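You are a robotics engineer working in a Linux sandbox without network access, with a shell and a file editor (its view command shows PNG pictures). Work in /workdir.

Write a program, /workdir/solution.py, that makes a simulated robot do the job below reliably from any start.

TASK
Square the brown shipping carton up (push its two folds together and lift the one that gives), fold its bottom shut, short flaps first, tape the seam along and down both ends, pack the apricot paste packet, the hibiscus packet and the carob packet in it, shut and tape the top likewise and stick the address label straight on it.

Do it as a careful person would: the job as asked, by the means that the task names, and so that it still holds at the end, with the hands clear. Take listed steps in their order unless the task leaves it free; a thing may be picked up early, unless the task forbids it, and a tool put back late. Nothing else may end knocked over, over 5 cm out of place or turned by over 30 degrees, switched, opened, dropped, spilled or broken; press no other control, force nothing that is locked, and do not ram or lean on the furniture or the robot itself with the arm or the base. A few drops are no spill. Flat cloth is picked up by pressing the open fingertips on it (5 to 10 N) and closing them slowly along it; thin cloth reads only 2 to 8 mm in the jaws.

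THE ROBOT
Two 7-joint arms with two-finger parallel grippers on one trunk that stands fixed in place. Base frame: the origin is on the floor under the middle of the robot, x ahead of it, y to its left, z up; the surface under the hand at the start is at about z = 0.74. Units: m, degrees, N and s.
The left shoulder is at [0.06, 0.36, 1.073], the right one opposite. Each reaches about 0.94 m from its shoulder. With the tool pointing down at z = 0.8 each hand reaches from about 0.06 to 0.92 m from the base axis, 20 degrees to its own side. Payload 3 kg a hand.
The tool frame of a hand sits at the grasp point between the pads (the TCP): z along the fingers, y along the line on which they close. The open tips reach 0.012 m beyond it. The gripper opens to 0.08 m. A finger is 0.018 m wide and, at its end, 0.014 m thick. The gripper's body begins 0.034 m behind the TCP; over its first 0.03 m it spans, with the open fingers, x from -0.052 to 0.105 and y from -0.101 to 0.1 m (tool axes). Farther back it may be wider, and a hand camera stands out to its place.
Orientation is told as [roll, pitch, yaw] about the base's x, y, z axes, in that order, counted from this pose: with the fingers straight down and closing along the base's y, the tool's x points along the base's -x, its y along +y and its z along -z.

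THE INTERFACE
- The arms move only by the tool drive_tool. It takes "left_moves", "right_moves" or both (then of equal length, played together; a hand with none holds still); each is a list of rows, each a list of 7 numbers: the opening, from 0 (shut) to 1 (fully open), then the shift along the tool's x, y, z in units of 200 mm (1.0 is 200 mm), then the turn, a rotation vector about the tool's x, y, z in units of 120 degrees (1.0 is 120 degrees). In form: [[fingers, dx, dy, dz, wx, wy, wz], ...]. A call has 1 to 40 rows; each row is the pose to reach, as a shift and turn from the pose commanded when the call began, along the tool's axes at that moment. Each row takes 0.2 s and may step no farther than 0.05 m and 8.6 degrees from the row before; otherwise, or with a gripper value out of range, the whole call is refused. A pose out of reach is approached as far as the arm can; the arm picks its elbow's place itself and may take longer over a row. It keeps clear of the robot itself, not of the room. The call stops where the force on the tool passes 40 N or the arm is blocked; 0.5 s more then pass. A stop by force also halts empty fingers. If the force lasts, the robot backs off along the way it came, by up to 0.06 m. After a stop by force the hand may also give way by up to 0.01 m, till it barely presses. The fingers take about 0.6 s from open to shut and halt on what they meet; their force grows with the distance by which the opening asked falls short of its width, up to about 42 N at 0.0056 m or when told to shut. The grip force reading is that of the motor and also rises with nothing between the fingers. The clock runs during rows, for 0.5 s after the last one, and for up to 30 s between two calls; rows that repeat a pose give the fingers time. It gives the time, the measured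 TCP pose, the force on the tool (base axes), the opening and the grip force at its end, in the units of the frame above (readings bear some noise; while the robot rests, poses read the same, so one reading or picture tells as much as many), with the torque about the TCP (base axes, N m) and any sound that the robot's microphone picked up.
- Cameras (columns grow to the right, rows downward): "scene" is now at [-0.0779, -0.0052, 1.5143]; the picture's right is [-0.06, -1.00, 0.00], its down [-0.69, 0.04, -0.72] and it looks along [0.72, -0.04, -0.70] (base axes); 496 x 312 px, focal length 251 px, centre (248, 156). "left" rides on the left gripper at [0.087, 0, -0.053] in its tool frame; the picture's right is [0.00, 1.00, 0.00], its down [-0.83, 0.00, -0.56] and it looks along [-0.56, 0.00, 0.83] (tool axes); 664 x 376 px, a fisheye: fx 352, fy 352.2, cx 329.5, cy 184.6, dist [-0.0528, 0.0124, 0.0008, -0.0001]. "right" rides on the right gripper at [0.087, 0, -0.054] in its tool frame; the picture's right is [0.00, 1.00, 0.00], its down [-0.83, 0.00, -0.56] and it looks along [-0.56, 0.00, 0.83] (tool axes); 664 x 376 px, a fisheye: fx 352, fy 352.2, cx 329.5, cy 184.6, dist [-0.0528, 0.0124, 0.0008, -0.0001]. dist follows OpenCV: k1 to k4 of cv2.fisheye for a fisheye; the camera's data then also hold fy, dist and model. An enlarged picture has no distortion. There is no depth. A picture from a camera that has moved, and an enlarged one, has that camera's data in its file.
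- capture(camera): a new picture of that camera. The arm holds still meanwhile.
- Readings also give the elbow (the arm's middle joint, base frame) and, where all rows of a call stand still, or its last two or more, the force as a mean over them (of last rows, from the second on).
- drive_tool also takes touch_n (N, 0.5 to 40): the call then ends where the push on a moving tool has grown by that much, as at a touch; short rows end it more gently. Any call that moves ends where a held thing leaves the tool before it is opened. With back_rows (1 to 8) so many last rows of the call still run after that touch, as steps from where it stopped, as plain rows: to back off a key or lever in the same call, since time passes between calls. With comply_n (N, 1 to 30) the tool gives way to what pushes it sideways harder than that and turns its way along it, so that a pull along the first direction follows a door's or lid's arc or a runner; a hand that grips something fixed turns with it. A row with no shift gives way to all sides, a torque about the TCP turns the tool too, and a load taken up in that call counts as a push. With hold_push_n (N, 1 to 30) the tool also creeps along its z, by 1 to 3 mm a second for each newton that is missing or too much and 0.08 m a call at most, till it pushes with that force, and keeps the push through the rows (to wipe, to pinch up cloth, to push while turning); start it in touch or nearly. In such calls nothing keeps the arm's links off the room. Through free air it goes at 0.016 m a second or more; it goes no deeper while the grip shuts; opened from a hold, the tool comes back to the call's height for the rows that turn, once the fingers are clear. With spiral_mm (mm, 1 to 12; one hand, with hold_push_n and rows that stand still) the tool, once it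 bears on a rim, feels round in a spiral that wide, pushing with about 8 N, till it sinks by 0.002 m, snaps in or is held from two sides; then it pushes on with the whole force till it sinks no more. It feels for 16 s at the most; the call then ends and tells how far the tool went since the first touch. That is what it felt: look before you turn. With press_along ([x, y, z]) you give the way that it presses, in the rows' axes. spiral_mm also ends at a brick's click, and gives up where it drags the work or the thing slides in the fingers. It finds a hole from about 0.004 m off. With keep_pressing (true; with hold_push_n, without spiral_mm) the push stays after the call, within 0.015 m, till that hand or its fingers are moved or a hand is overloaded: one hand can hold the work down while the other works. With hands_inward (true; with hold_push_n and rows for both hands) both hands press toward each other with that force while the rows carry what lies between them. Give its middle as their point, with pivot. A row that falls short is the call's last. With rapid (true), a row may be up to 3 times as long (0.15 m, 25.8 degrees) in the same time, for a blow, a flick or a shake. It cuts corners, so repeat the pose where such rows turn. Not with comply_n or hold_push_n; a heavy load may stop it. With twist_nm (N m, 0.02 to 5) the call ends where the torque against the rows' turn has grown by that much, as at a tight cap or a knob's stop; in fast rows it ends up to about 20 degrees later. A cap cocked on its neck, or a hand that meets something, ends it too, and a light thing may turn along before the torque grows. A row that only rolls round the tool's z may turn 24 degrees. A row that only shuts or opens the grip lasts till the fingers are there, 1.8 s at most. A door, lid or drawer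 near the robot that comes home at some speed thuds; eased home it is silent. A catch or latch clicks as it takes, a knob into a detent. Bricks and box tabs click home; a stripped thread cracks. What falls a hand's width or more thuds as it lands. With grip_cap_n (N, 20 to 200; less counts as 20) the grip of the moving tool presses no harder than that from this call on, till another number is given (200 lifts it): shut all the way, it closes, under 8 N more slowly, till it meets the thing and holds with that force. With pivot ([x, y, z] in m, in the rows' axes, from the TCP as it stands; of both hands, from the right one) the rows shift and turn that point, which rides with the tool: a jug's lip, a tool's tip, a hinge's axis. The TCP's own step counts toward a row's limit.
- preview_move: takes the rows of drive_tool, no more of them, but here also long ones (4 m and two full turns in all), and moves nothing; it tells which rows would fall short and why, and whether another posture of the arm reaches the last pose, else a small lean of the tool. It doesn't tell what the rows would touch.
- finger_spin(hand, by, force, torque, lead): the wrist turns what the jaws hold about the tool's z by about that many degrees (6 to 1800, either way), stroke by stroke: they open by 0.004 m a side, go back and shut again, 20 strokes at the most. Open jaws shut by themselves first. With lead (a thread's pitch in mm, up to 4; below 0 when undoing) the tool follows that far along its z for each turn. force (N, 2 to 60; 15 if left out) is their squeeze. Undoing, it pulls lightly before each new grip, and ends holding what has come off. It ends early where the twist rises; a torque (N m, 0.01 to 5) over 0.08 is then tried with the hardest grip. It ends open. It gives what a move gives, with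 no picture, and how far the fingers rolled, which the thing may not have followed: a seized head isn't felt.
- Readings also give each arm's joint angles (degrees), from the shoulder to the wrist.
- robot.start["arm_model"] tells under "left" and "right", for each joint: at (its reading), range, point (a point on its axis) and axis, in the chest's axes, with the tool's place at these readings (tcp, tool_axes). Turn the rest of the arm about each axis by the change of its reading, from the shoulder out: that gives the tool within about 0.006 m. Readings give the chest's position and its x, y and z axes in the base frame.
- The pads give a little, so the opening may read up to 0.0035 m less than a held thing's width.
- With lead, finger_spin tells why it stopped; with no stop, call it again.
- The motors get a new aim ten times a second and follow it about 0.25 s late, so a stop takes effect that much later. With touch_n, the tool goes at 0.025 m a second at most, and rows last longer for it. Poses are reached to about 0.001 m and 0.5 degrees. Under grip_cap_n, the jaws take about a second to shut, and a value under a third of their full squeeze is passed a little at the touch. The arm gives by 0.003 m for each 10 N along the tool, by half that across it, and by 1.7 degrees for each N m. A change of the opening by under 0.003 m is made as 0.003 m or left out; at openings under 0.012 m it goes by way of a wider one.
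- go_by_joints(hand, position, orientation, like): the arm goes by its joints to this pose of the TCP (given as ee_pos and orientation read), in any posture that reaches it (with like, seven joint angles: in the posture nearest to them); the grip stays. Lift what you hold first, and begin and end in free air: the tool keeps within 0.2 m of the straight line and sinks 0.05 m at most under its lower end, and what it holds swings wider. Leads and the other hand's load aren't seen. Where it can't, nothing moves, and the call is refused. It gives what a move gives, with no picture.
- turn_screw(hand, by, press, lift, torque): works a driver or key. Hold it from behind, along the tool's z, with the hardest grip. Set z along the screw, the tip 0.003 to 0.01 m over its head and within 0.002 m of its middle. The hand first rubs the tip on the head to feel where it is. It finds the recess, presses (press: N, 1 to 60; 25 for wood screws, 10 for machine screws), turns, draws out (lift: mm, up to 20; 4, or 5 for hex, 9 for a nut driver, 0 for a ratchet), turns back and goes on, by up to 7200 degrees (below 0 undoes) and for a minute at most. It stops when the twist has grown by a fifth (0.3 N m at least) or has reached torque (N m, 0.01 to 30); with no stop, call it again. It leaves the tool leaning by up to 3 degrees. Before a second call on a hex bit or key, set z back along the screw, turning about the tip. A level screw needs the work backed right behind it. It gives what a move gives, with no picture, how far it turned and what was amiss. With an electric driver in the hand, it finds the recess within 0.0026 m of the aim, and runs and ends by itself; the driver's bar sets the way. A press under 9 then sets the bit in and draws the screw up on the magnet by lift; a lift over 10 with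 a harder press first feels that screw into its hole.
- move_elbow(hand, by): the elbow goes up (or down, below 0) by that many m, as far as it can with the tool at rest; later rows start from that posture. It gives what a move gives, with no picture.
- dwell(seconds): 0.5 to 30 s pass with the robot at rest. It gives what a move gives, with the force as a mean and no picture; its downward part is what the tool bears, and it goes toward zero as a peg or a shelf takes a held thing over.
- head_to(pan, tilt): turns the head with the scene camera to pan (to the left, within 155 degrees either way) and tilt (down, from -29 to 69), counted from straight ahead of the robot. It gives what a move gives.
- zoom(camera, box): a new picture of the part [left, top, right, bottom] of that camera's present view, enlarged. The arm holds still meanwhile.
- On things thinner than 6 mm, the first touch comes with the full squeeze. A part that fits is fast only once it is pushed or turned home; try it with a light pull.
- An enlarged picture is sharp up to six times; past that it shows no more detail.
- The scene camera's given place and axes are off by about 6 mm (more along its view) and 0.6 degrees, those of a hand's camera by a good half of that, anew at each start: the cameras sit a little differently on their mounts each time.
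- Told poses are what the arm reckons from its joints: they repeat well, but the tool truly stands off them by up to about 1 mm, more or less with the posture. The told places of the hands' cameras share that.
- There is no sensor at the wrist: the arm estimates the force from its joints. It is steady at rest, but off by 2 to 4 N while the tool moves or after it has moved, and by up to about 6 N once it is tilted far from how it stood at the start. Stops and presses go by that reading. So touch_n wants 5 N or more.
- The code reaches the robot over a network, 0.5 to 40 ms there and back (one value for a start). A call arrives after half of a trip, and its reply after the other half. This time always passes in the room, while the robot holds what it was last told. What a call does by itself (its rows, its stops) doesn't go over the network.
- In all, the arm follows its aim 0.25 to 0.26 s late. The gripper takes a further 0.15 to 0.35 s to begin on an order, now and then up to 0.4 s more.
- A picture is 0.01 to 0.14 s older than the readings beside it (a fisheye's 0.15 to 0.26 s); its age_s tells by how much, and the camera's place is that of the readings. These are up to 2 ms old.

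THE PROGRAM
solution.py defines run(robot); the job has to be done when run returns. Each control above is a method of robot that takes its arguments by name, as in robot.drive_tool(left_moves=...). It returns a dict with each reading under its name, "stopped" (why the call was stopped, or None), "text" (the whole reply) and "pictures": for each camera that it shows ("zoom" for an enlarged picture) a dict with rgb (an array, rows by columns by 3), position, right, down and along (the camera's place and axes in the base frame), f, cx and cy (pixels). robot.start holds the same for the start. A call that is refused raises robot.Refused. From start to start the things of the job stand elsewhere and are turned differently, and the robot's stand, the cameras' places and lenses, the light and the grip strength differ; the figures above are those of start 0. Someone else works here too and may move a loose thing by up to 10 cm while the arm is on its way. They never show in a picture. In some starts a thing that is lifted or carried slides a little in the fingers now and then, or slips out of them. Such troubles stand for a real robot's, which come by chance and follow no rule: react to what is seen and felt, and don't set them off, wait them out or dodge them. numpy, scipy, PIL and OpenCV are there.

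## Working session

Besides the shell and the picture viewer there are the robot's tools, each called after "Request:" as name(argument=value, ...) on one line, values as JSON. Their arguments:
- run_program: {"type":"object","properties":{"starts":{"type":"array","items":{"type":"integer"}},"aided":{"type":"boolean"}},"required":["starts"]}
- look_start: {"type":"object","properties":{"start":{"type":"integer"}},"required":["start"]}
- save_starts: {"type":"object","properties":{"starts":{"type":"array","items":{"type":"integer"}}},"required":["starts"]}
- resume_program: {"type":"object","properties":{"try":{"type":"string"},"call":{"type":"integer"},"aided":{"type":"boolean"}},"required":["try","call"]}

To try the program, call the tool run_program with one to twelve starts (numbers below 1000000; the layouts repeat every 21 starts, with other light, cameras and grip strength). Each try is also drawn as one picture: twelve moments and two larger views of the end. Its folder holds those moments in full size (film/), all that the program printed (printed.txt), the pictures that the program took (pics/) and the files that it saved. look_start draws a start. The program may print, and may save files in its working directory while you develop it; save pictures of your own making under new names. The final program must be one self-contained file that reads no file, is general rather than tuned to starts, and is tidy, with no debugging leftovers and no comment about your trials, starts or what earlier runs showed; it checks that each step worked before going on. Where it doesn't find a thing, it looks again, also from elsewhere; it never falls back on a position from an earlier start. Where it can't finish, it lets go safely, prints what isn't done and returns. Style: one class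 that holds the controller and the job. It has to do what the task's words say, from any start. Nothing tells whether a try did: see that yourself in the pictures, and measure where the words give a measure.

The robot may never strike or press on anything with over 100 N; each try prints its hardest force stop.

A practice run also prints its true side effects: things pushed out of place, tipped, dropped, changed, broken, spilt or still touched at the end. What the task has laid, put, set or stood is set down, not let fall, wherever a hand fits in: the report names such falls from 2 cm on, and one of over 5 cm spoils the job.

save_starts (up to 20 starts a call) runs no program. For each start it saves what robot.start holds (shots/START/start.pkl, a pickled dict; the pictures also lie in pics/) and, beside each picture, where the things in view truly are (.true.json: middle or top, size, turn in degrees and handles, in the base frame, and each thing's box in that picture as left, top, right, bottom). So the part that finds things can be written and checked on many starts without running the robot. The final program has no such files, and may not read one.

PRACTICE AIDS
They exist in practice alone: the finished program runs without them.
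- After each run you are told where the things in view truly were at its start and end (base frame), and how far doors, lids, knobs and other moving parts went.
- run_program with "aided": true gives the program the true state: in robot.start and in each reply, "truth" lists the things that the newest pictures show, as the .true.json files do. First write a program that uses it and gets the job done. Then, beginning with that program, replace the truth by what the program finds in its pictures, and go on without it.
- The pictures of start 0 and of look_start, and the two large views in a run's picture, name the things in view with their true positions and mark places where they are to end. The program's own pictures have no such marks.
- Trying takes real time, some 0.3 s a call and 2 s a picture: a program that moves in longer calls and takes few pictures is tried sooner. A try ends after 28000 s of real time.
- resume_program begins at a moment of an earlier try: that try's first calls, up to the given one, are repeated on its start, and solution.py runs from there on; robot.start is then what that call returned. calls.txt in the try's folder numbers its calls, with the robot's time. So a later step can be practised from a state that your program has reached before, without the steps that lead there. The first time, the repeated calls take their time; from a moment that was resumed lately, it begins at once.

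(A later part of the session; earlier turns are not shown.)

Request:
run_program(starts=[0,1,2,3,4,5,6,7,8,9,10,16], aided=true)

```text
start 0: the program ran to its end; ended at 43 s after 22 calls; force stops 0; side effects: none; picture: runs/042_start0/film.png
truly, at the start (base frame, m): brown shipping carton middle [0.688, 0.038, 0.742], turned -85.0 degrees; apricot paste packet middle [0.73, 0.441, 0.759], turned -1.0 degrees; brown shipping carton inside top [0.643, 0.034, 0.813], turned -85.0 degrees; hibiscus packet middle [0.729, 0.356, 0.764], turned -1.0 degrees; carob packet middle [0.727, 0.271, 0.762], turned -1.0 degrees; address label middle [0.637, -0.451, 0.815], turned -73.0 degrees; brown shipping carton back wall middle [0.7, -0.102, 0.751], turned to 178.0 degrees (shut 90.0, open 0.0); brown shipping carton back bottom flap middle [0.614, -0.109, 0.751], turned to 0.0 degrees (shut 90.0, open 0.0); brown shipping carton back top flap middle [0.786, -0.094, 0.751], turned to 0.0 degrees (shut 90.0, open 0.0); packet tray middle [0.729, 0.356, 0.746], turned -91.0 degrees; brown shipping carton front bottom flap middle [0.602, 0.03, 0.742], turned to 0.0 degrees (shut 90.0, open 0.0); brown shipping carton left wall middle [0.685, 0.073, 0.748], turned to 2.0 degrees (shut 90.0, open 0.0); brown shipping carton front top flap middle [0.774, 0.045, 0.742], turned to 0.0 degrees (shut 90.0, open 0.0); brown shipping carton left bottom flap middle [0.603, 0.066, 0.748], turned to 0.0 degrees (shut 90.0, open 0.0); label feeder middle [0.662, -0.443, 0.777], turned -73.0 degrees; brown shipping carton left top flap middle [0.767, 0.08, 0.748], turned to 0.0 degrees (shut 90.0, open 0.0)
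truly, at the end (base frame, m): apricot paste packet middle [0.73, 0.441, 0.759], turned -1.0 degrees; brown shipping carton inside top [0.643, 0.034, 0.813], turned -85.0 degrees; hibiscus packet middle [0.729, 0.356, 0.764], turned -1.0 degrees; carob packet middle [0.727, 0.271, 0.762], turned -1.0 degrees; address label middle [0.637, -0.451, 0.815], turned -73.0 degrees; label feeder middle [0.662, -0.443, 0.777], turned -73.0 degrees; brown shipping carton right bottom flap middle [0.621, -0.144, 0.744], turned to -0.0 degrees (shut 90.0, open 0.0); brown shipping carton back bottom flap middle [0.614, -0.109, 0.751], turned to 0.0 degrees (shut 90.0, open 0.0); brown shipping carton left bottom flap middle [0.603, 0.066, 0.748], turned to 0.0 degrees (shut 90.0, open 0.0)
truly, parts that move: brown shipping carton back wall turns from 90 (shut) to 0 (open) degrees: 178 at the start, 178 to 178 on the way, 178 at the end; brown shipping carton back bottom flap turns from 90 (shut) to 0 (open) degrees: 0 at the start, 0 to 0 on the way, 0 at the end; brown shipping carton back top flap turns from 90 (shut) to 0 (open) degrees: 0 at the start, 0 to 0 on the way, 0 at the end; brown shipping carton front bottom flap turns from 90 (shut) to 0 (open) degrees: 0 at the start, 0 to 0 on the way, 0 at the end; brown shipping carton left wall turns from 90 (shut) to 0 (open) degrees: 2 at the start, 2 to 2 on the way, 2 at the end; brown shipping carton front top flap turns from 90 (shut) to 0 (open) degrees: 0 at the start, 0 to 0 on the way, 0 at the end; brown shipping carton left bottom flap turns from 90 (shut) to 0 (open) degrees: 0 at the start, 0 to 0 on the way, 0 at the end; brown shipping carton left top flap turns from 90 (shut) to 0 (open) degrees: 0 at the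 start, 0 to 0 on the way, 0 at the end

start 1: the program ran to its end; ended at 40 s after 22 calls; force stops 0; side effects: none; picture: runs/042_start1/film.png
truly, at the start (base frame, m): brown shipping carton middle [0.64, 0.334, 0.742], turned 55.0 degrees; apricot paste packet middle [0.452, 0.559, 0.759], turned -117.0 degrees; brown shipping carton inside top [0.677, 0.308, 0.813], turned 55.0 degrees; hibiscus packet middle [0.376, 0.597, 0.764], turned -117.0 degrees; carob packet middle [0.3, 0.635, 0.762], turned -117.0 degrees; address label middle [0.802, 0.165, 0.815], turned -59.0 degrees; packet tray middle [0.376, 0.597, 0.746], turned 153.0 degrees; brown shipping carton left top flap middle [0.553, 0.352, 0.748], turned to 0.0 degrees (shut 90.0, open 0.0); brown shipping carton front top flap middle [0.57, 0.383, 0.742], turned to 0.0 degrees (shut 90.0, open 0.0); brown shipping carton back top flap middle [0.649, 0.498, 0.751], turned to 0.0 degrees (shut 90.0, open 0.0); brown shipping carton left wall middle [0.62, 0.305, 0.748], turned to 2.0 degrees (shut 90.0, open 0.0); brown shipping carton left bottom flap middle [0.688, 0.258, 0.748], turned to 0.0 degrees (shut 90.0, open 0.0); red tape gun middle [0.501, 0.777, 0.769], turned -51.0 degrees; label feeder middle [0.825, 0.178, 0.777], turned -59.0 degrees; brown shipping carton back wall middle [0.72, 0.449, 0.751], turned to 178.0 degrees (shut 90.0, open 0.0)
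truly, at the end (base frame, m): brown shipping carton middle [0.64, 0.334, 0.742], turned 55.0 degrees; apricot paste packet middle [0.452, 0.559, 0.759], turned -117.0 degrees; brown shipping carton inside top [0.677, 0.308, 0.813], turned 55.0 degrees; hibiscus packet middle [0.376, 0.597, 0.764], turned -117.0 degrees; carob packet middle [0.3, 0.635, 0.762], turned -117.0 degrees; address label middle [0.802, 0.165, 0.815], turned -59.0 degrees; packet tray middle [0.376, 0.597, 0.746], turned 153.0 degrees; red tape gun middle [0.501, 0.777, 0.769], turned -51.0 degrees
truly, parts that move: brown shipping carton left top flap turns from 90 (shut) to 0 (open) degrees: 0 at the start, 0 to 0 on the way, 0 at the end; brown shipping carton front top flap turns from 90 (shut) to 0 (open) degrees: 0 at the start, 0 to 0 on the way, 0 at the end; brown shipping carton back top flap turns from 90 (shut) to 0 (open) degrees: 0 at the start, 0 to 0 on the way, 0 at the end; brown shipping carton left wall turns from 90 (shut) to 0 (open) degrees: 2 at the start, 2 to 2 on the way, 2 at the end; brown shipping carton left bottom flap turns from 90 (shut) to 0 (open) degrees: 0 at the start, 0 to 0 on the way, 0 at the end; brown shipping carton back wall turns from 90 (shut) to 0 (open) degrees: 178 at the start, 178 to 178 on the way, 178 at the end; brown shipping carton front bottom flap turns from 90 (shut) to 0 (open) degrees: 0 at the start, 0 to 0 on the way, 0 at the end; brown shipping carton back bottom flap turns from 90 (shut) to 0 (open) degrees: 0 at the start, 0 to 0 on the way, 0 at the end

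start 2: the program ran to its end; ended at 42 s after 24 calls; force stops 0; side effects: none; picture: runs/042_start2/film.png
truly, at the start (base frame, m): brown shipping carton middle [0.753, 0.003, 0.742], turned -89.0 degrees; apricot paste packet middle [0.663, 0.355, 0.759], turned 5.0 degrees; brown shipping carton inside top [0.708, 0.002, 0.813], turned -89.0 degrees; hibiscus packet middle [0.67, 0.27, 0.764], turned 5.0 degrees; carob packet middle [0.677, 0.185, 0.762], turned 5.0 degrees; address label middle [0.703, -0.332, 0.815], turned -114.0 degrees; packet tray middle [0.67, 0.27, 0.746], turned -85.0 degrees; brown shipping carton back bottom flap middle [0.669, -0.138, 0.751], turned to 0.0 degrees (shut 90.0, open 0.0); label feeder middle [0.727, -0.342, 0.777], turned -114.0 degrees; brown shipping carton back wall middle [0.755, -0.137, 0.751], turned to 178.0 degrees (shut 90.0, open 0.0); brown shipping carton front bottom flap middle [0.666, 0.002, 0.742], turned to 0.0 degrees (shut 90.0, open 0.0); brown shipping carton left bottom flap middle [0.67, 0.037, 0.748], turned to 0.0 degrees (shut 90.0, open 0.0); red tape gun middle [0.871, 0.351, 0.769], turned -93.0 degrees; brown shipping carton left wall middle [0.752, 0.038, 0.748], turned to 2.0 degrees (shut 90.0, open 0.0); brown shipping carton back top flap middle [0.841, -0.135, 0.751], turned to 0.0 degrees (shut 90.0, open 0.0); brown shipping carton left top flap middle [0.834, 0.04, 0.748], turned to 0.0 degrees (shut 90.0, open 0.0)
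truly, at the end (base frame, m): apricot paste packet middle [0.663, 0.355, 0.759], turned 5.0 degrees; brown shipping carton inside top [0.708, 0.002, 0.813], turned -89.0 degrees; hibiscus packet middle [0.67, 0.27, 0.764], turned 5.0 degrees; carob packet middle [0.677, 0.185, 0.762], turned 5.0 degrees; address label middle [0.703, -0.332, 0.815], turned -114.0 degrees; packet tray middle [0.67, 0.27, 0.746], turned -85.0 degrees; brown shipping carton right bottom flap middle [0.673, -0.173, 0.744], turned to -0.0 degrees (shut 90.0, open 0.0); brown shipping carton back bottom flap middle [0.669, -0.138, 0.751], turned to 0.0 degrees (shut 90.0, open 0.0); label feeder middle [0.727, -0.342, 0.777], turned -114.0 degrees
truly, parts that move: brown shipping carton back bottom flap turns from 90 (shut) to 0 (open) degrees: 0 at the start, 0 to 0 on the way, 0 at the end; brown shipping carton back wall turns from 90 (shut) to 0 (open) degrees: 178 at the start, 178 to 178 on the way, 178 at the end; brown shipping carton front bottom flap turns from 90 (shut) to 0 (open) degrees: 0 at the start, 0 to 0 on the way, 0 at the end; brown shipping carton left bottom flap turns from 90 (shut) to 0 (open) degrees: 0 at the start, 0 to 0 on the way, 0 at the end; brown shipping carton left wall turns from 90 (shut) to 0 (open) degrees: 2 at the start, 2 to 2 on the way, 2 at the end; brown shipping carton back top flap turns from 90 (shut) to 0 (open) degrees: 0 at the start, 0 to 0 on the way, 0 at the end; brown shipping carton left top flap turns from 90 (shut) to 0 (open) degrees: 0 at the start, 0 to 0 on the way, 0 at the end; brown shipping carton right bottom flap turns from 90 (shut) to 0 (open) degrees: -0 at the start, -0 to -0 on the way, -0 at the end

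start 3: the program ran to its end; ended at 38 s after 22 calls; force stops 0; side effects: none; picture: runs/042_start3/film.png
truly, at the start (base frame, m): brown shipping carton middle [0.747, -0.038, 0.742], turned -97.0 degrees; apricot paste packet middle [0.717, 0.369, 0.759], turned -6.0 degrees; brown shipping carton inside top [0.702, -0.032, 0.813], turned -97.0 degrees; hibiscus packet middle [0.708, 0.285, 0.764], turned -6.0 degrees; carob packet middle [0.698, 0.2, 0.762], turned -6.0 degrees; address label middle [0.69, -0.425, 0.815], turned -66.0 degrees; brown shipping carton back bottom flap middle [0.643, -0.166, 0.751], turned to 0.0 degrees (shut 90.0, open 0.0); brown shipping carton right bottom flap middle [0.643, -0.201, 0.744], turned to -0.0 degrees (shut 90.0, open 0.0); packet tray middle [0.708, 0.285, 0.746], turned -96.0 degrees; brown shipping carton front bottom flap middle [0.661, -0.027, 0.742], turned to 0.0 degrees (shut 90.0, open 0.0); brown shipping carton back wall middle [0.729, -0.176, 0.751], turned to 178.0 degrees (shut 90.0, open 0.0); brown shipping carton left bottom flap middle [0.669, 0.007, 0.748], turned to 0.0 degrees (shut 90.0, open 0.0); brown shipping carton left wall middle [0.751, -0.003, 0.748], turned to 2.0 degrees (shut 90.0, open 0.0); brown shipping carton back top flap middle [0.815, -0.187, 0.751], turned to 0.0 degrees (shut 90.0, open 0.0); label feeder middle [0.714, -0.415, 0.777], turned -66.0 degrees; brown shipping carton front top flap middle [0.832, -0.048, 0.742], turned to 0.0 degrees (shut 90.0, open 0.0)
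truly, at the end (base frame, m): apricot paste packet middle [0.717, 0.369, 0.759], turned -6.0 degrees; brown shipping carton inside top [0.702, -0.032, 0.813], turned -97.0 degrees; hibiscus packet middle [0.708, 0.285, 0.764], turned -6.0 degrees; carob packet middle [0.698, 0.2, 0.762], turned -6.0 degrees; address label middle [0.69, -0.425, 0.815], turned -66.0 degrees; brown shipping carton right bottom flap middle [0.643, -0.201, 0.744], turned to -0.0 degrees (shut 90.0, open 0.0); brown shipping carton back bottom flap middle [0.643, -0.166, 0.751], turned to 0.0 degrees (shut 90.0, open 0.0); label feeder middle [0.714, -0.415, 0.777], turned -66.0 degrees
truly, parts that move: brown shipping carton back bottom flap turns from 90 (shut) to 0 (open) degrees: 0 at the start, 0 to 0 on the way, 0 at the end; brown shipping carton right bottom flap turns from 90 (shut) to 0 (open) degrees: -0 at the start, -0 to -0 on the way, -0 at the end; brown shipping carton front bottom flap turns from 90 (shut) to 0 (open) degrees: 0 at the start, 0 to 0 on the way, 0 at the end; brown shipping carton back wall turns from 90 (shut) to 0 (open) degrees: 178 at the start, 178 to 178 on the way, 178 at the end; brown shipping carton left bottom flap turns from 90 (shut) to 0 (open) degrees: 0 at the start, 0 to 0 on the way, 0 at the end; brown shipping carton left wall turns from 90 (shut) to 0 (open) degrees: 2 at the start, 2 to 2 on the way, 2 at the end; brown shipping carton back top flap turns from 90 (shut) to 0 (open) degrees: 0 at the start, 0 to 0 on the way, 0 at the end; brown shipping carton front top flap turns from 90 (shut) to 0 (open) degrees: 0 at the start, 0 to 0 on the way, 0 at the end

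start 4: the program ran to its end; ended at 40 s after 22 calls; force stops 0; side effects: none; picture: runs/042_start4/film.png
truly, at the start (base frame, m): brown shipping carton middle [0.562, 0.435, 0.742], turned -45.0 degrees; apricot paste packet middle [0.277, 0.714, 0.759], turned 42.0 degrees; brown shipping carton inside top [0.53, 0.404, 0.813], turned -45.0 degrees; hibiscus packet middle [0.334, 0.651, 0.764], turned 42.0 degrees; carob packet middle [0.391, 0.588, 0.762], turned 42.0 degrees; address label middle [0.824, 0.167, 0.815], turned -58.0 degrees; brown shipping carton left bottom flap middle [0.479, 0.402, 0.748], turned to 0.0 degrees (shut 90.0, open 0.0); packet tray middle [0.334, 0.651, 0.746], turned -48.0 degrees; brown shipping carton left wall middle [0.537, 0.46, 0.748], turned to 2.0 degrees (shut 90.0, open 0.0); brown shipping carton front bottom flap middle [0.501, 0.374, 0.742], turned to 0.0 degrees (shut 90.0, open 0.0); brown shipping carton left top flap middle [0.595, 0.519, 0.748], turned to 0.0 degrees (shut 90.0, open 0.0); brown shipping carton front top flap middle [0.623, 0.497, 0.742], turned to 0.0 degrees (shut 90.0, open 0.0); red tape gun middle [0.459, 0.831, 0.769], turned -59.0 degrees; brown shipping carton back bottom flap middle [0.6, 0.275, 0.751], turned to 0.0 degrees (shut 90.0, open 0.0); brown shipping carton right bottom flap middle [0.628, 0.253, 0.744], turned to -0.0 degrees (shut 90.0, open 0.0); brown shipping carton back wall middle [0.661, 0.337, 0.751], turned to 178.0 degrees (shut 90.0, open 0.0)
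truly, at the end (base frame, m): brown shipping carton middle [0.562, 0.435, 0.742], turned -45.0 degrees; apricot paste packet middle [0.277, 0.714, 0.759], turned 42.0 degrees; brown shipping carton inside top [0.53, 0.404, 0.813], turned -45.0 degrees; hibiscus packet middle [0.334, 0.651, 0.764], turned 42.0 degrees; carob packet middle [0.391, 0.588, 0.762], turned 42.0 degrees; address label middle [0.824, 0.167, 0.815], turned -58.0 degrees; packet tray middle [0.334, 0.651, 0.746], turned -48.0 degrees; red tape gun middle [0.459, 0.831, 0.769], turned -59.0 degrees; brown shipping carton left wall middle [0.537, 0.46, 0.748], turned to 2.0 degrees (shut 90.0, open 0.0); brown shipping carton left top flap middle [0.595, 0.519, 0.748], turned to 0.0 degrees (shut 90.0, open 0.0); brown shipping carton left bottom flap middle [0.479, 0.402, 0.748], turned to 0.0 degrees (shut 90.0, open 0.0)
truly, parts that move: brown shipping carton left bottom flap turns from 90 (shut) to 0 (open) degrees: 0 at the start, 0 to 0 on the way, 0 at the end; brown shipping carton left wall turns from 90 (shut) to 0 (open) degrees: 2 at the start, 2 to 2 on the way, 2 at the end; brown shipping carton front bottom flap turns from 90 (shut) to 0 (open) degrees: 0 at the start, 0 to 0 on the way, 0 at the end; brown shipping carton left top flap turns from 90 (shut) to 0 (open) degrees: 0 at the start, 0 to 0 on the way, 0 at the end; brown shipping carton front top flap turns from 90 (shut) to 0 (open) degrees: 0 at the start, 0 to 0 on the way, 0 at the end; brown shipping carton back bottom flap turns from 90 (shut) to 0 (open) degrees: 0 at the start, 0 to 0 on the way, 0 at the end; brown shipping carton right bottom flap turns from 90 (shut) to 0 (open) degrees: -0 at the start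, -0 to -0 on the way, -0 at the end; brown shipping carton back wall turns from 90 (shut) to 0 (open) degrees: 178 at the start, 178 to 178 on the way, 178 at the end

start 5: the program ran to its end; ended at 41 s after 22 calls; force stops 0; side effects: none; picture: runs/042_start5/film.png
truly, at the start (base frame, m): brown shipping carton middle [0.738, -0.023, 0.742], turned -84.0 degrees; apricot paste packet middle [0.712, 0.246, 0.759], turned 171.0 degrees; brown shipping carton inside top [0.693, -0.028, 0.813], turned -84.0 degrees; hibiscus packet middle [0.726, 0.33, 0.764], turned 171.0 degrees; carob packet middle [0.739, 0.414, 0.762], turned 171.0 degrees; address label middle [0.686, -0.373, 0.815], turned -62.0 degrees; brown shipping carton back bottom flap middle [0.665, -0.171, 0.751], turned to 0.0 degrees (shut 90.0, open 0.0); brown shipping carton front bottom flap middle [0.652, -0.032, 0.742], turned to 0.0 degrees (shut 90.0, open 0.0); brown shipping carton left bottom flap middle [0.652, 0.003, 0.748], turned to 0.0 degrees (shut 90.0, open 0.0); brown shipping carton back wall middle [0.751, -0.163, 0.751], turned to 178.0 degrees (shut 90.0, open 0.0); brown shipping carton left wall middle [0.734, 0.012, 0.748], turned to 2.0 degrees (shut 90.0, open 0.0); packet tray middle [0.726, 0.33, 0.746], turned 81.0 degrees; label feeder middle [0.709, -0.36, 0.777], turned -62.0 degrees; brown shipping carton back top flap middle [0.837, -0.154, 0.751], turned to 0.0 degrees (shut 90.0, open 0.0); brown shipping carton front top flap middle [0.823, -0.015, 0.742], turned to 0.0 degrees (shut 90.0, open 0.0); brown shipping carton left top flap middle [0.816, 0.02, 0.748], turned to 0.0 degrees (shut 90.0, open 0.0)
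truly, at the end (base frame, m): brown shipping carton middle [0.738, -0.023, 0.742], turned -84.0 degrees; apricot paste packet middle [0.712, 0.246, 0.759], turned 171.0 degrees; brown shipping carton inside top [0.693, -0.028, 0.813], turned -84.0 degrees; hibiscus packet middle [0.726, 0.33, 0.764], turned 171.0 degrees; carob packet middle [0.739, 0.414, 0.762], turned 171.0 degrees; address label middle [0.686, -0.373, 0.815], turned -62.0 degrees; label feeder middle [0.709, -0.36, 0.777], turned -62.0 degrees; brown shipping carton back bottom flap middle [0.665, -0.171, 0.751], turned to 0.0 degrees (shut 90.0, open 0.0); brown shipping carton right bottom flap middle [0.673, -0.206, 0.744], turned to -0.0 degrees (shut 90.0, open 0.0)
truly, parts that move: brown shipping carton back bottom flap turns from 90 (shut) to 0 (open) degrees: 0 at the start, 0 to 0 on the way, 0 at the end; brown shipping carton front bottom flap turns from 90 (shut) to 0 (open) degrees: 0 at the start, 0 to 0 on the way, 0 at the end; brown shipping carton left bottom flap turns from 90 (shut) to 0 (open) degrees: 0 at the start, 0 to 0 on the way, 0 at the end; brown shipping carton back wall turns from 90 (shut) to 0 (open) degrees: 178 at the start, 178 to 178 on the way, 178 at the end; brown shipping carton left wall turns from 90 (shut) to 0 (open) degrees: 2 at the start, 2 to 2 on the way, 2 at the end; brown shipping carton back top flap turns from 90 (shut) to 0 (open) degrees: 0 at the start, 0 to 0 on the way, 0 at the end; brown shipping carton front top flap turns from 90 (shut) to 0 (open) degrees: 0 at the start, 0 to 0 on the way, 0 at the end; brown shipping carton left top flap turns from 90 (shut) to 0 (open) degrees: 0 at the start, 0 to 0 on the way, 0 at the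 end

start 6: the program ran to its end; ended at 57 s after 36 calls; force stops 0; side effects: none; picture: runs/042_start6/film.png
truly, at the start (base frame, m): brown shipping carton middle [0.686, -0.011, 0.742], turned -95.0 degrees; apricot paste packet middle [0.667, 0.342, 0.759], turned 5.0 degrees; brown shipping carton inside top [0.642, -0.006, 0.813], turned -95.0 degrees; hibiscus packet middle [0.675, 0.258, 0.764], turned 5.0 degrees; carob packet middle [0.682, 0.173, 0.762], turned 5.0 degrees; address label middle [0.622, -0.378, 0.815], turned -99.0 degrees; brown shipping carton back bottom flap middle [0.587, -0.142, 0.751], turned to 0.0 degrees (shut 90.0, open 0.0); packet tray middle [0.675, 0.258, 0.746], turned -85.0 degrees; brown shipping carton back wall middle [0.673, -0.15, 0.751], turned to 178.0 degrees (shut 90.0, open 0.0); brown shipping carton front bottom flap middle [0.6, -0.002, 0.742], turned to 0.0 degrees (shut 90.0, open 0.0); label feeder middle [0.648, -0.382, 0.777], turned -99.0 degrees; brown shipping carton left bottom flap middle [0.608, 0.032, 0.748], turned to 0.0 degrees (shut 90.0, open 0.0); brown shipping carton back top flap middle [0.759, -0.158, 0.751], turned to 0.0 degrees (shut 90.0, open 0.0); brown shipping carton left wall middle [0.69, 0.024, 0.748], turned to 2.0 degrees (shut 90.0, open 0.0); brown shipping carton front top flap middle [0.772, -0.019, 0.742], turned to 0.0 degrees (shut 90.0, open 0.0); brown shipping carton left top flap middle [0.772, 0.016, 0.748], turned to 0.0 degrees (shut 90.0, open 0.0)
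truly, at the end (base frame, m): apricot paste packet middle [0.667, 0.342, 0.759], turned 5.0 degrees; brown shipping carton inside top [0.642, -0.006, 0.813], turned -95.0 degrees; hibiscus packet middle [0.675, 0.258, 0.764], turned 5.0 degrees; carob packet middle [0.682, 0.173, 0.762], turned 5.0 degrees; address label middle [0.622, -0.378, 0.815], turned -99.0 degrees; label feeder middle [0.648, -0.382, 0.777], turned -99.0 degrees; brown shipping carton right bottom flap middle [0.588, -0.177, 0.744], turned to -0.0 degrees (shut 90.0, open 0.0); brown shipping carton back bottom flap middle [0.587, -0.142, 0.751], turned to 0.0 degrees (shut 90.0, open 0.0); packet tray middle [0.675, 0.258, 0.746], turned -85.0 degrees; brown shipping carton back wall middle [0.673, -0.15, 0.751], turned to 178.0 degrees (shut 90.0, open 0.0)
truly, parts that move: brown shipping carton back bottom flap turns from 90 (shut) to 0 (open) degrees: 0 at the start, 0 to 0 on the way, 0 at the end; brown shipping carton back wall turns from 90 (shut) to 0 (open) degrees: 178 at the start, 178 to 178 on the way, 178 at the end; brown shipping carton front bottom flap turns from 90 (shut) to 0 (open) degrees: 0 at the start, 0 to 0 on the way, 0 at the end; brown shipping carton left bottom flap turns from 90 (shut) to 0 (open) degrees: 0 at the start, 0 to 0 on the way, 0 at the end; brown shipping carton back top flap turns from 90 (shut) to 0 (open) degrees: 0 at the start, 0 to 0 on the way, 0 at the end; brown shipping carton left wall turns from 90 (shut) to 0 (open) degrees: 2 at the start, 2 to 2 on the way, 2 at the end; brown shipping carton front top flap turns from 90 (shut) to 0 (open) degrees: 0 at the start, 0 to 0 on the way, 0 at the end; brown shipping carton left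 top flap turns from 90 (shut) to 0 (open) degrees: 0 at the start, 0 to 0 on the way, 0 at the end

start 7: the program ran to its end; ended at 41 s after 22 calls; force stops 0; side effects: none; picture: runs/042_start7/film.png
truly, at the start (base frame, m): brown shipping carton middle [0.732, -0.013, 0.742], turned -94.0 degrees; apricot paste packet middle [0.681, 0.27, 0.759], turned -172.0 degrees; brown shipping carton inside top [0.687, -0.01, 0.813], turned -94.0 degrees; hibiscus packet middle [0.669, 0.355, 0.764], turned -172.0 degrees; carob packet middle [0.657, 0.439, 0.762], turned -172.0 degrees; address label middle [0.648, -0.387, 0.815], turned -105.0 degrees; brown shipping carton back bottom flap middle [0.636, -0.147, 0.751], turned to 0.0 degrees (shut 90.0, open 0.0); brown shipping carton back wall middle [0.722, -0.153, 0.751], turned to 178.0 degrees (shut 90.0, open 0.0); brown shipping carton back top flap middle [0.808, -0.158, 0.751], turned to 0.0 degrees (shut 90.0, open 0.0); brown shipping carton front bottom flap middle [0.646, -0.007, 0.742], turned to 0.0 degrees (shut 90.0, open 0.0); brown shipping carton left bottom flap middle [0.652, 0.028, 0.748], turned to 0.0 degrees (shut 90.0, open 0.0); brown shipping carton left wall middle [0.734, 0.022, 0.748], turned to 2.0 degrees (shut 90.0, open 0.0); label feeder middle [0.674, -0.393, 0.777], turned -105.0 degrees; brown shipping carton front top flap middle [0.818, -0.019, 0.742], turned to 0.0 degrees (shut 90.0, open 0.0); brown shipping carton left top flap middle [0.816, 0.016, 0.748], turned to 0.0 degrees (shut 90.0, open 0.0); packet tray middle [0.669, 0.355, 0.746], turned 98.0 degrees
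truly, at the end (base frame, m): apricot paste packet middle [0.681, 0.27, 0.759], turned -172.0 degrees; brown shipping carton inside top [0.687, -0.01, 0.813], turned -94.0 degrees; hibiscus packet middle [0.669, 0.355, 0.764], turned -172.0 degrees; carob packet middle [0.657, 0.439, 0.762], turned -172.0 degrees; address label middle [0.648, -0.387, 0.815], turned -105.0 degrees; label feeder middle [0.674, -0.393, 0.777], turned -105.0 degrees; brown shipping carton right bottom flap middle [0.638, -0.182, 0.744], turned to -0.0 degrees (shut 90.0, open 0.0); brown shipping carton back bottom flap middle [0.636, -0.147, 0.751], turned to 0.0 degrees (shut 90.0, open 0.0); packet tray middle [0.669, 0.355, 0.746], turned 98.0 degrees
truly, parts that move: brown shipping carton back bottom flap turns from 90 (shut) to 0 (open) degrees: 0 at the start, 0 to 0 on the way, 0 at the end; brown shipping carton back wall turns from 90 (shut) to 0 (open) degrees: 178 at the start, 178 to 178 on the way, 178 at the end; brown shipping carton back top flap turns from 90 (shut) to 0 (open) degrees: 0 at the start, 0 to 0 on the way, 0 at the end; brown shipping carton front bottom flap turns from 90 (shut) to 0 (open) degrees: 0 at the start, 0 to 0 on the way, 0 at the end; brown shipping carton left bottom flap turns from 90 (shut) to 0 (open) degrees: 0 at the start, 0 to 0 on the way, 0 at the end; brown shipping carton left wall turns from 90 (shut) to 0 (open) degrees: 2 at the start, 2 to 2 on the way, 2 at the end; brown shipping carton front top flap turns from 90 (shut) to 0 (open) degrees: 0 at the start, 0 to 0 on the way, 0 at the end; brown shipping carton left top flap turns from 90 (shut) to 0 (open) degrees: 0 at the start, 0 to 0 on the way, 0 at the end

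start 8: the program ran to its end; ended at 43 s after 22 calls; force stops 0; side effects: none; picture: runs/042_start8/film.png
truly, at the start (base frame, m): brown shipping carton middle [0.694, -0.052, 0.742], turned -64.0 degrees; apricot paste packet middle [0.717, 0.362, 0.759], turned -24.0 degrees; brown shipping carton inside top [0.654, -0.071, 0.813], turned -64.0 degrees; hibiscus packet middle [0.683, 0.284, 0.764], turned -24.0 degrees; carob packet middle [0.648, 0.206, 0.762], turned -24.0 degrees; address label middle [0.674, -0.449, 0.815], turned -74.0 degrees; packet tray middle [0.683, 0.284, 0.746], turned -114.0 degrees; brown shipping carton back bottom flap middle [0.678, -0.215, 0.751], turned to 0.0 degrees (shut 90.0, open 0.0); brown shipping carton front bottom flap middle [0.617, -0.089, 0.742], turned to 0.0 degrees (shut 90.0, open 0.0); brown shipping carton left bottom flap middle [0.605, -0.056, 0.748], turned to 0.0 degrees (shut 90.0, open 0.0); brown shipping carton back wall middle [0.755, -0.178, 0.751], turned to 178.0 degrees (shut 90.0, open 0.0); brown shipping carton left wall middle [0.679, -0.02, 0.748], turned to 2.0 degrees (shut 90.0, open 0.0); label feeder middle [0.699, -0.442, 0.777], turned -74.0 degrees; brown shipping carton back top flap middle [0.833, -0.14, 0.751], turned to 0.0 degrees (shut 90.0, open 0.0); brown shipping carton front top flap middle [0.772, -0.014, 0.742], turned to 0.0 degrees (shut 90.0, open 0.0); brown shipping carton left top flap middle [0.753, 0.016, 0.748], turned to 0.0 degrees (shut 90.0, open 0.0)
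truly, at the end (base frame, m): brown shipping carton middle [0.694, -0.052, 0.742], turned -64.0 degrees; apricot paste packet middle [0.717, 0.362, 0.759], turned -24.0 degrees; brown shipping carton inside top [0.654, -0.071, 0.813], turned -64.0 degrees; hibiscus packet middle [0.683, 0.284, 0.764], turned -24.0 degrees; carob packet middle [0.648, 0.206, 0.762], turned -24.0 degrees; address label middle [0.674, -0.449, 0.815], turned -74.0 degrees; brown shipping carton back bottom flap middle [0.678, -0.215, 0.751], turned to 0.0 degrees (shut 90.0, open 0.0); packet tray middle [0.683, 0.284, 0.746], turned -114.0 degrees; label feeder middle [0.699, -0.442, 0.777], turned -74.0 degrees
truly, parts that move: brown shipping carton back bottom flap turns from 90 (shut) to 0 (open) degrees: 0 at the start, 0 to 0 on the way, 0 at the end; brown shipping carton front bottom flap turns from 90 (shut) to 0 (open) degrees: 0 at the start, 0 to 0 on the way, 0 at the end; brown shipping carton left bottom flap turns from 90 (shut) to 0 (open) degrees: 0 at the start, 0 to 0 on the way, 0 at the end; brown shipping carton back wall turns from 90 (shut) to 0 (open) degrees: 178 at the start, 178 to 178 on the way, 178 at the end; brown shipping carton left wall turns from 90 (shut) to 0 (open) degrees: 2 at the start, 2 to 2 on the way, 2 at the end; brown shipping carton back top flap turns from 90 (shut) to 0 (open) degrees: 0 at the start, 0 to 0 on the way, 0 at the end; brown shipping carton front top flap turns from 90 (shut) to 0 (open) degrees: 0 at the start, 0 to 0 on the way, 0 at the end; brown shipping carton left top flap turns from 90 (shut) to 0 (open) degrees: 0 at the start, 0 to 0 on the way, 0 at the end

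start 9: the program ran to its end; ended at 39 s after 22 calls; force stops 0; side effects: none; picture: runs/042_start9/film.png
truly, at the start (base frame, m): brown shipping carton middle [0.692, 0.012, 0.742], turned -103.0 degrees; apricot paste packet middle [0.7, 0.395, 0.759], turned -10.0 degrees; brown shipping carton inside top [0.648, 0.022, 0.813], turned -103.0 degrees; hibiscus packet middle [0.686, 0.311, 0.764], turned -10.0 degrees; carob packet middle [0.671, 0.227, 0.762], turned -10.0 degrees; address label middle [0.713, -0.324, 0.815], turned -76.0 degrees; brown shipping carton right bottom flap middle [0.571, -0.14, 0.744], turned to -0.0 degrees (shut 90.0, open 0.0); brown shipping carton back bottom flap middle [0.576, -0.105, 0.751], turned to 0.0 degrees (shut 90.0, open 0.0); brown shipping carton back wall middle [0.66, -0.125, 0.751], turned to 178.0 degrees (shut 90.0, open 0.0); label feeder middle [0.738, -0.318, 0.777], turned -76.0 degrees; brown shipping carton back top flap middle [0.744, -0.144, 0.751], turned to 0.0 degrees (shut 90.0, open 0.0); packet tray middle [0.686, 0.311, 0.746], turned -100.0 degrees; brown shipping carton left bottom flap middle [0.62, 0.065, 0.748], turned to 0.0 degrees (shut 90.0, open 0.0); brown shipping carton front bottom flap middle [0.608, 0.031, 0.742], turned to 0.0 degrees (shut 90.0, open 0.0); brown shipping carton left wall middle [0.7, 0.046, 0.748], turned to 2.0 degrees (shut 90.0, open 0.0); brown shipping carton front top flap middle [0.776, -0.008, 0.742], turned to 0.0 degrees (shut 90.0, open 0.0)
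truly, at the end (base frame, m): apricot paste packet middle [0.7, 0.395, 0.759], turned -10.0 degrees; brown shipping carton inside top [0.648, 0.022, 0.813], turned -103.0 degrees; hibiscus packet middle [0.686, 0.311, 0.764], turned -10.0 degrees; carob packet middle [0.671, 0.227, 0.762], turned -10.0 degrees; address label middle [0.713, -0.324, 0.815], turned -76.0 degrees; brown shipping carton right bottom flap middle [0.571, -0.14, 0.744], turned to -0.0 degrees (shut 90.0, open 0.0); brown shipping carton back bottom flap middle [0.576, -0.105, 0.751], turned to 0.0 degrees (shut 90.0, open 0.0); packet tray middle [0.686, 0.311, 0.746], turned -100.0 degrees; brown shipping carton back wall middle [0.66, -0.125, 0.751], turned to 178.0 degrees (shut 90.0, open 0.0); label feeder middle [0.738, -0.318, 0.777], turned -76.0 degrees
truly, parts that move: brown shipping carton right bottom flap turns from 90 (shut) to 0 (open) degrees: -0 at the start, -0 to -0 on the way, -0 at the end; brown shipping carton back bottom flap turns from 90 (shut) to 0 (open) degrees: 0 at the start, 0 to 0 on the way, 0 at the end; brown shipping carton back wall turns from 90 (shut) to 0 (open) degrees: 178 at the start, 178 to 178 on the way, 178 at the end; brown shipping carton back top flap turns from 90 (shut) to 0 (open) degrees: 0 at the start, 0 to 0 on the way, 0 at the end; brown shipping carton left bottom flap turns from 90 (shut) to 0 (open) degrees: 0 at the start, 0 to 0 on the way, 0 at the end; brown shipping carton front bottom flap turns from 90 (shut) to 0 (open) degrees: 0 at the start, 0 to 0 on the way, 0 at the end; brown shipping carton left wall turns from 90 (shut) to 0 (open) degrees: 2 at the start, 2 to 2 on the way, 2 at the end; brown shipping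 carton front top flap turns from 90 (shut) to 0 (open) degrees: 0 at the start, 0 to 0 on the way, 0 at the end

start 10: the program ran to its end; ended at 39 s after 22 calls; force stops 0; side effects: none; picture: runs/042_start10/film.png
truly, at the start (base frame, m): brown shipping carton middle [0.721, -0.107, 0.742], turned -79.0 degrees; apricot paste packet middle [0.705, 0.312, 0.759], turned -15.0 degrees; brown shipping carton inside top [0.677, -0.115, 0.813], turned -79.0 degrees; hibiscus packet middle [0.682, 0.23, 0.764], turned -15.0 degrees; carob packet middle [0.66, 0.148, 0.762], turned -15.0 degrees; address label middle [0.681, -0.429, 0.815], turned -82.0 degrees; packet tray middle [0.682, 0.23, 0.746], turned -105.0 degrees; brown shipping carton back bottom flap middle [0.662, -0.26, 0.751], turned to 0.0 degrees (shut 90.0, open 0.0); brown shipping carton front bottom flap middle [0.636, -0.123, 0.742], turned to 0.0 degrees (shut 90.0, open 0.0); brown shipping carton left bottom flap middle [0.633, -0.088, 0.748], turned to 0.0 degrees (shut 90.0, open 0.0); brown shipping carton back wall middle [0.747, -0.244, 0.751], turned to 178.0 degrees (shut 90.0, open 0.0); label feeder middle [0.707, -0.425, 0.777], turned -82.0 degrees; brown shipping carton left wall middle [0.714, -0.072, 0.748], turned to 2.0 degrees (shut 90.0, open 0.0); red tape gun middle [0.906, 0.282, 0.769], turned -91.0 degrees; brown shipping carton back top flap middle [0.832, -0.228, 0.751], turned to 0.0 degrees (shut 90.0, open 0.0); brown shipping carton front top flap middle [0.806, -0.09, 0.742], turned to 0.0 degrees (shut 90.0, open 0.0)
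truly, at the end (base frame, m): brown shipping carton middle [0.721, -0.107, 0.742], turned -79.0 degrees; apricot paste packet middle [0.705, 0.312, 0.759], turned -15.0 degrees; brown shipping carton inside top [0.677, -0.115, 0.813], turned -79.0 degrees; hibiscus packet middle [0.682, 0.23, 0.764], turned -15.0 degrees; carob packet middle [0.66, 0.148, 0.762], turned -15.0 degrees; address label middle [0.681, -0.429, 0.815], turned -82.0 degrees; brown shipping carton back bottom flap middle [0.662, -0.26, 0.751], turned to 0.0 degrees (shut 90.0, open 0.0); brown shipping carton right bottom flap middle [0.673, -0.294, 0.744], turned to -0.0 degrees (shut 90.0, open 0.0); packet tray middle [0.682, 0.23, 0.746], turned -105.0 degrees; label feeder middle [0.707, -0.425, 0.777], turned -82.0 degrees; brown shipping carton front bottom flap middle [0.636, -0.123, 0.742], turned to 0.0 degrees (shut 90.0, open 0.0)
truly, parts that move: brown shipping carton back bottom flap turns from 90 (shut) to 0 (open) degrees: 0 at the start, 0 to 0 on the way, 0 at the end; brown shipping carton front bottom flap turns from 90 (shut) to 0 (open) degrees: 0 at the start, 0 to 0 on the way, 0 at the end; brown shipping carton left bottom flap turns from 90 (shut) to 0 (open) degrees: 0 at the start, 0 to 0 on the way, 0 at the end; brown shipping carton back wall turns from 90 (shut) to 0 (open) degrees: 178 at the start, 178 to 178 on the way, 178 at the end; brown shipping carton left wall turns from 90 (shut) to 0 (open) degrees: 2 at the start, 2 to 2 on the way, 2 at the end; brown shipping carton back top flap turns from 90 (shut) to 0 (open) degrees: 0 at the start, 0 to 0 on the way, 0 at the end; brown shipping carton front top flap turns from 90 (shut) to 0 (open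) degrees: 0 at the start, 0 to 0 on the way, 0 at the end; brown shipping carton left top flap turns from 90 (shut) to 0 (open) degrees: 0 at the start, 0 to 0 on the way, 0 at the end

start 16: the program ran to its end; ended at 39 s after 22 calls; force stops 0; side effects: none; picture: runs/042_start16/film.png
truly, at the start (base frame, m): brown shipping carton middle [0.587, 0.387, 0.742], turned -44.0 degrees; apricot paste packet middle [0.299, 0.68, 0.759], turned 39.0 degrees; brown shipping carton inside top [0.555, 0.355, 0.813], turned -44.0 degrees; hibiscus packet middle [0.353, 0.614, 0.764], turned 39.0 degrees; carob packet middle [0.407, 0.548, 0.762], turned 39.0 degrees; address label middle [0.802, 0.111, 0.815], turned -32.0 degrees; brown shipping carton left bottom flap middle [0.504, 0.353, 0.748], turned to 0.0 degrees (shut 90.0, open 0.0); brown shipping carton front bottom flap middle [0.526, 0.325, 0.742], turned to 0.0 degrees (shut 90.0, open 0.0); brown shipping carton left wall middle [0.561, 0.412, 0.748], turned to 2.0 degrees (shut 90.0, open 0.0); packet tray middle [0.353, 0.614, 0.746], turned -51.0 degrees; brown shipping carton left top flap middle [0.619, 0.471, 0.748], turned to 0.0 degrees (shut 90.0, open 0.0); brown shipping carton front top flap middle [0.647, 0.449, 0.742], turned to 0.0 degrees (shut 90.0, open 0.0); brown shipping carton back bottom flap middle [0.626, 0.228, 0.751], turned to 0.0 degrees (shut 90.0, open 0.0); brown shipping carton right bottom flap middle [0.654, 0.206, 0.744], turned to -0.0 degrees (shut 90.0, open 0.0); brown shipping carton back wall middle [0.687, 0.289, 0.751], turned to 178.0 degrees (shut 90.0, open 0.0); red tape gun middle [0.484, 0.776, 0.769], turned -45.0 degrees
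truly, at the end (base frame, m): apricot paste packet middle [0.299, 0.68, 0.759], turned 39.0 degrees; brown shipping carton inside top [0.555, 0.355, 0.813], turned -44.0 degrees; hibiscus packet middle [0.353, 0.614, 0.764], turned 39.0 degrees; carob packet middle [0.407, 0.548, 0.762], turned 39.0 degrees; address label middle [0.802, 0.111, 0.815], turned -32.0 degrees; packet tray middle [0.353, 0.614, 0.746], turned -51.0 degrees; red tape gun middle [0.484, 0.776, 0.769], turned -45.0 degrees; brown shipping carton left wall middle [0.561, 0.412, 0.748], turned to 2.0 degrees (shut 90.0, open 0.0)
truly, parts that move: brown shipping carton left bottom flap turns from 90 (shut) to 0 (open) degrees: 0 at the start, 0 to 0 on the way, 0 at the end; brown shipping carton front bottom flap turns from 90 (shut) to 0 (open) degrees: 0 at the start, 0 to 0 on the way, 0 at the end; brown shipping carton left wall turns from 90 (shut) to 0 (open) degrees: 2 at the start, 2 to 2 on the way, 2 at the end; brown shipping carton left top flap turns from 90 (shut) to 0 (open) degrees: 0 at the start, 0 to 0 on the way, 0 at the end; brown shipping carton front top flap turns from 90 (shut) to 0 (open) degrees: 0 at the start, 0 to 0 on the way, 0 at the end; brown shipping carton back bottom flap turns from 90 (shut) to 0 (open) degrees: 0 at the start, 0 to 0 on the way, 0 at the end; brown shipping carton right bottom flap turns from 90 (shut) to 0 (open) degrees: -0 at the start, -0 to -0 on the way, -0 at the end; brown shipping carton back wall turns from 90 (shut) to 0 (open) degrees: 178 at the start, 178 to 178 on the way, 178 at the end
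```

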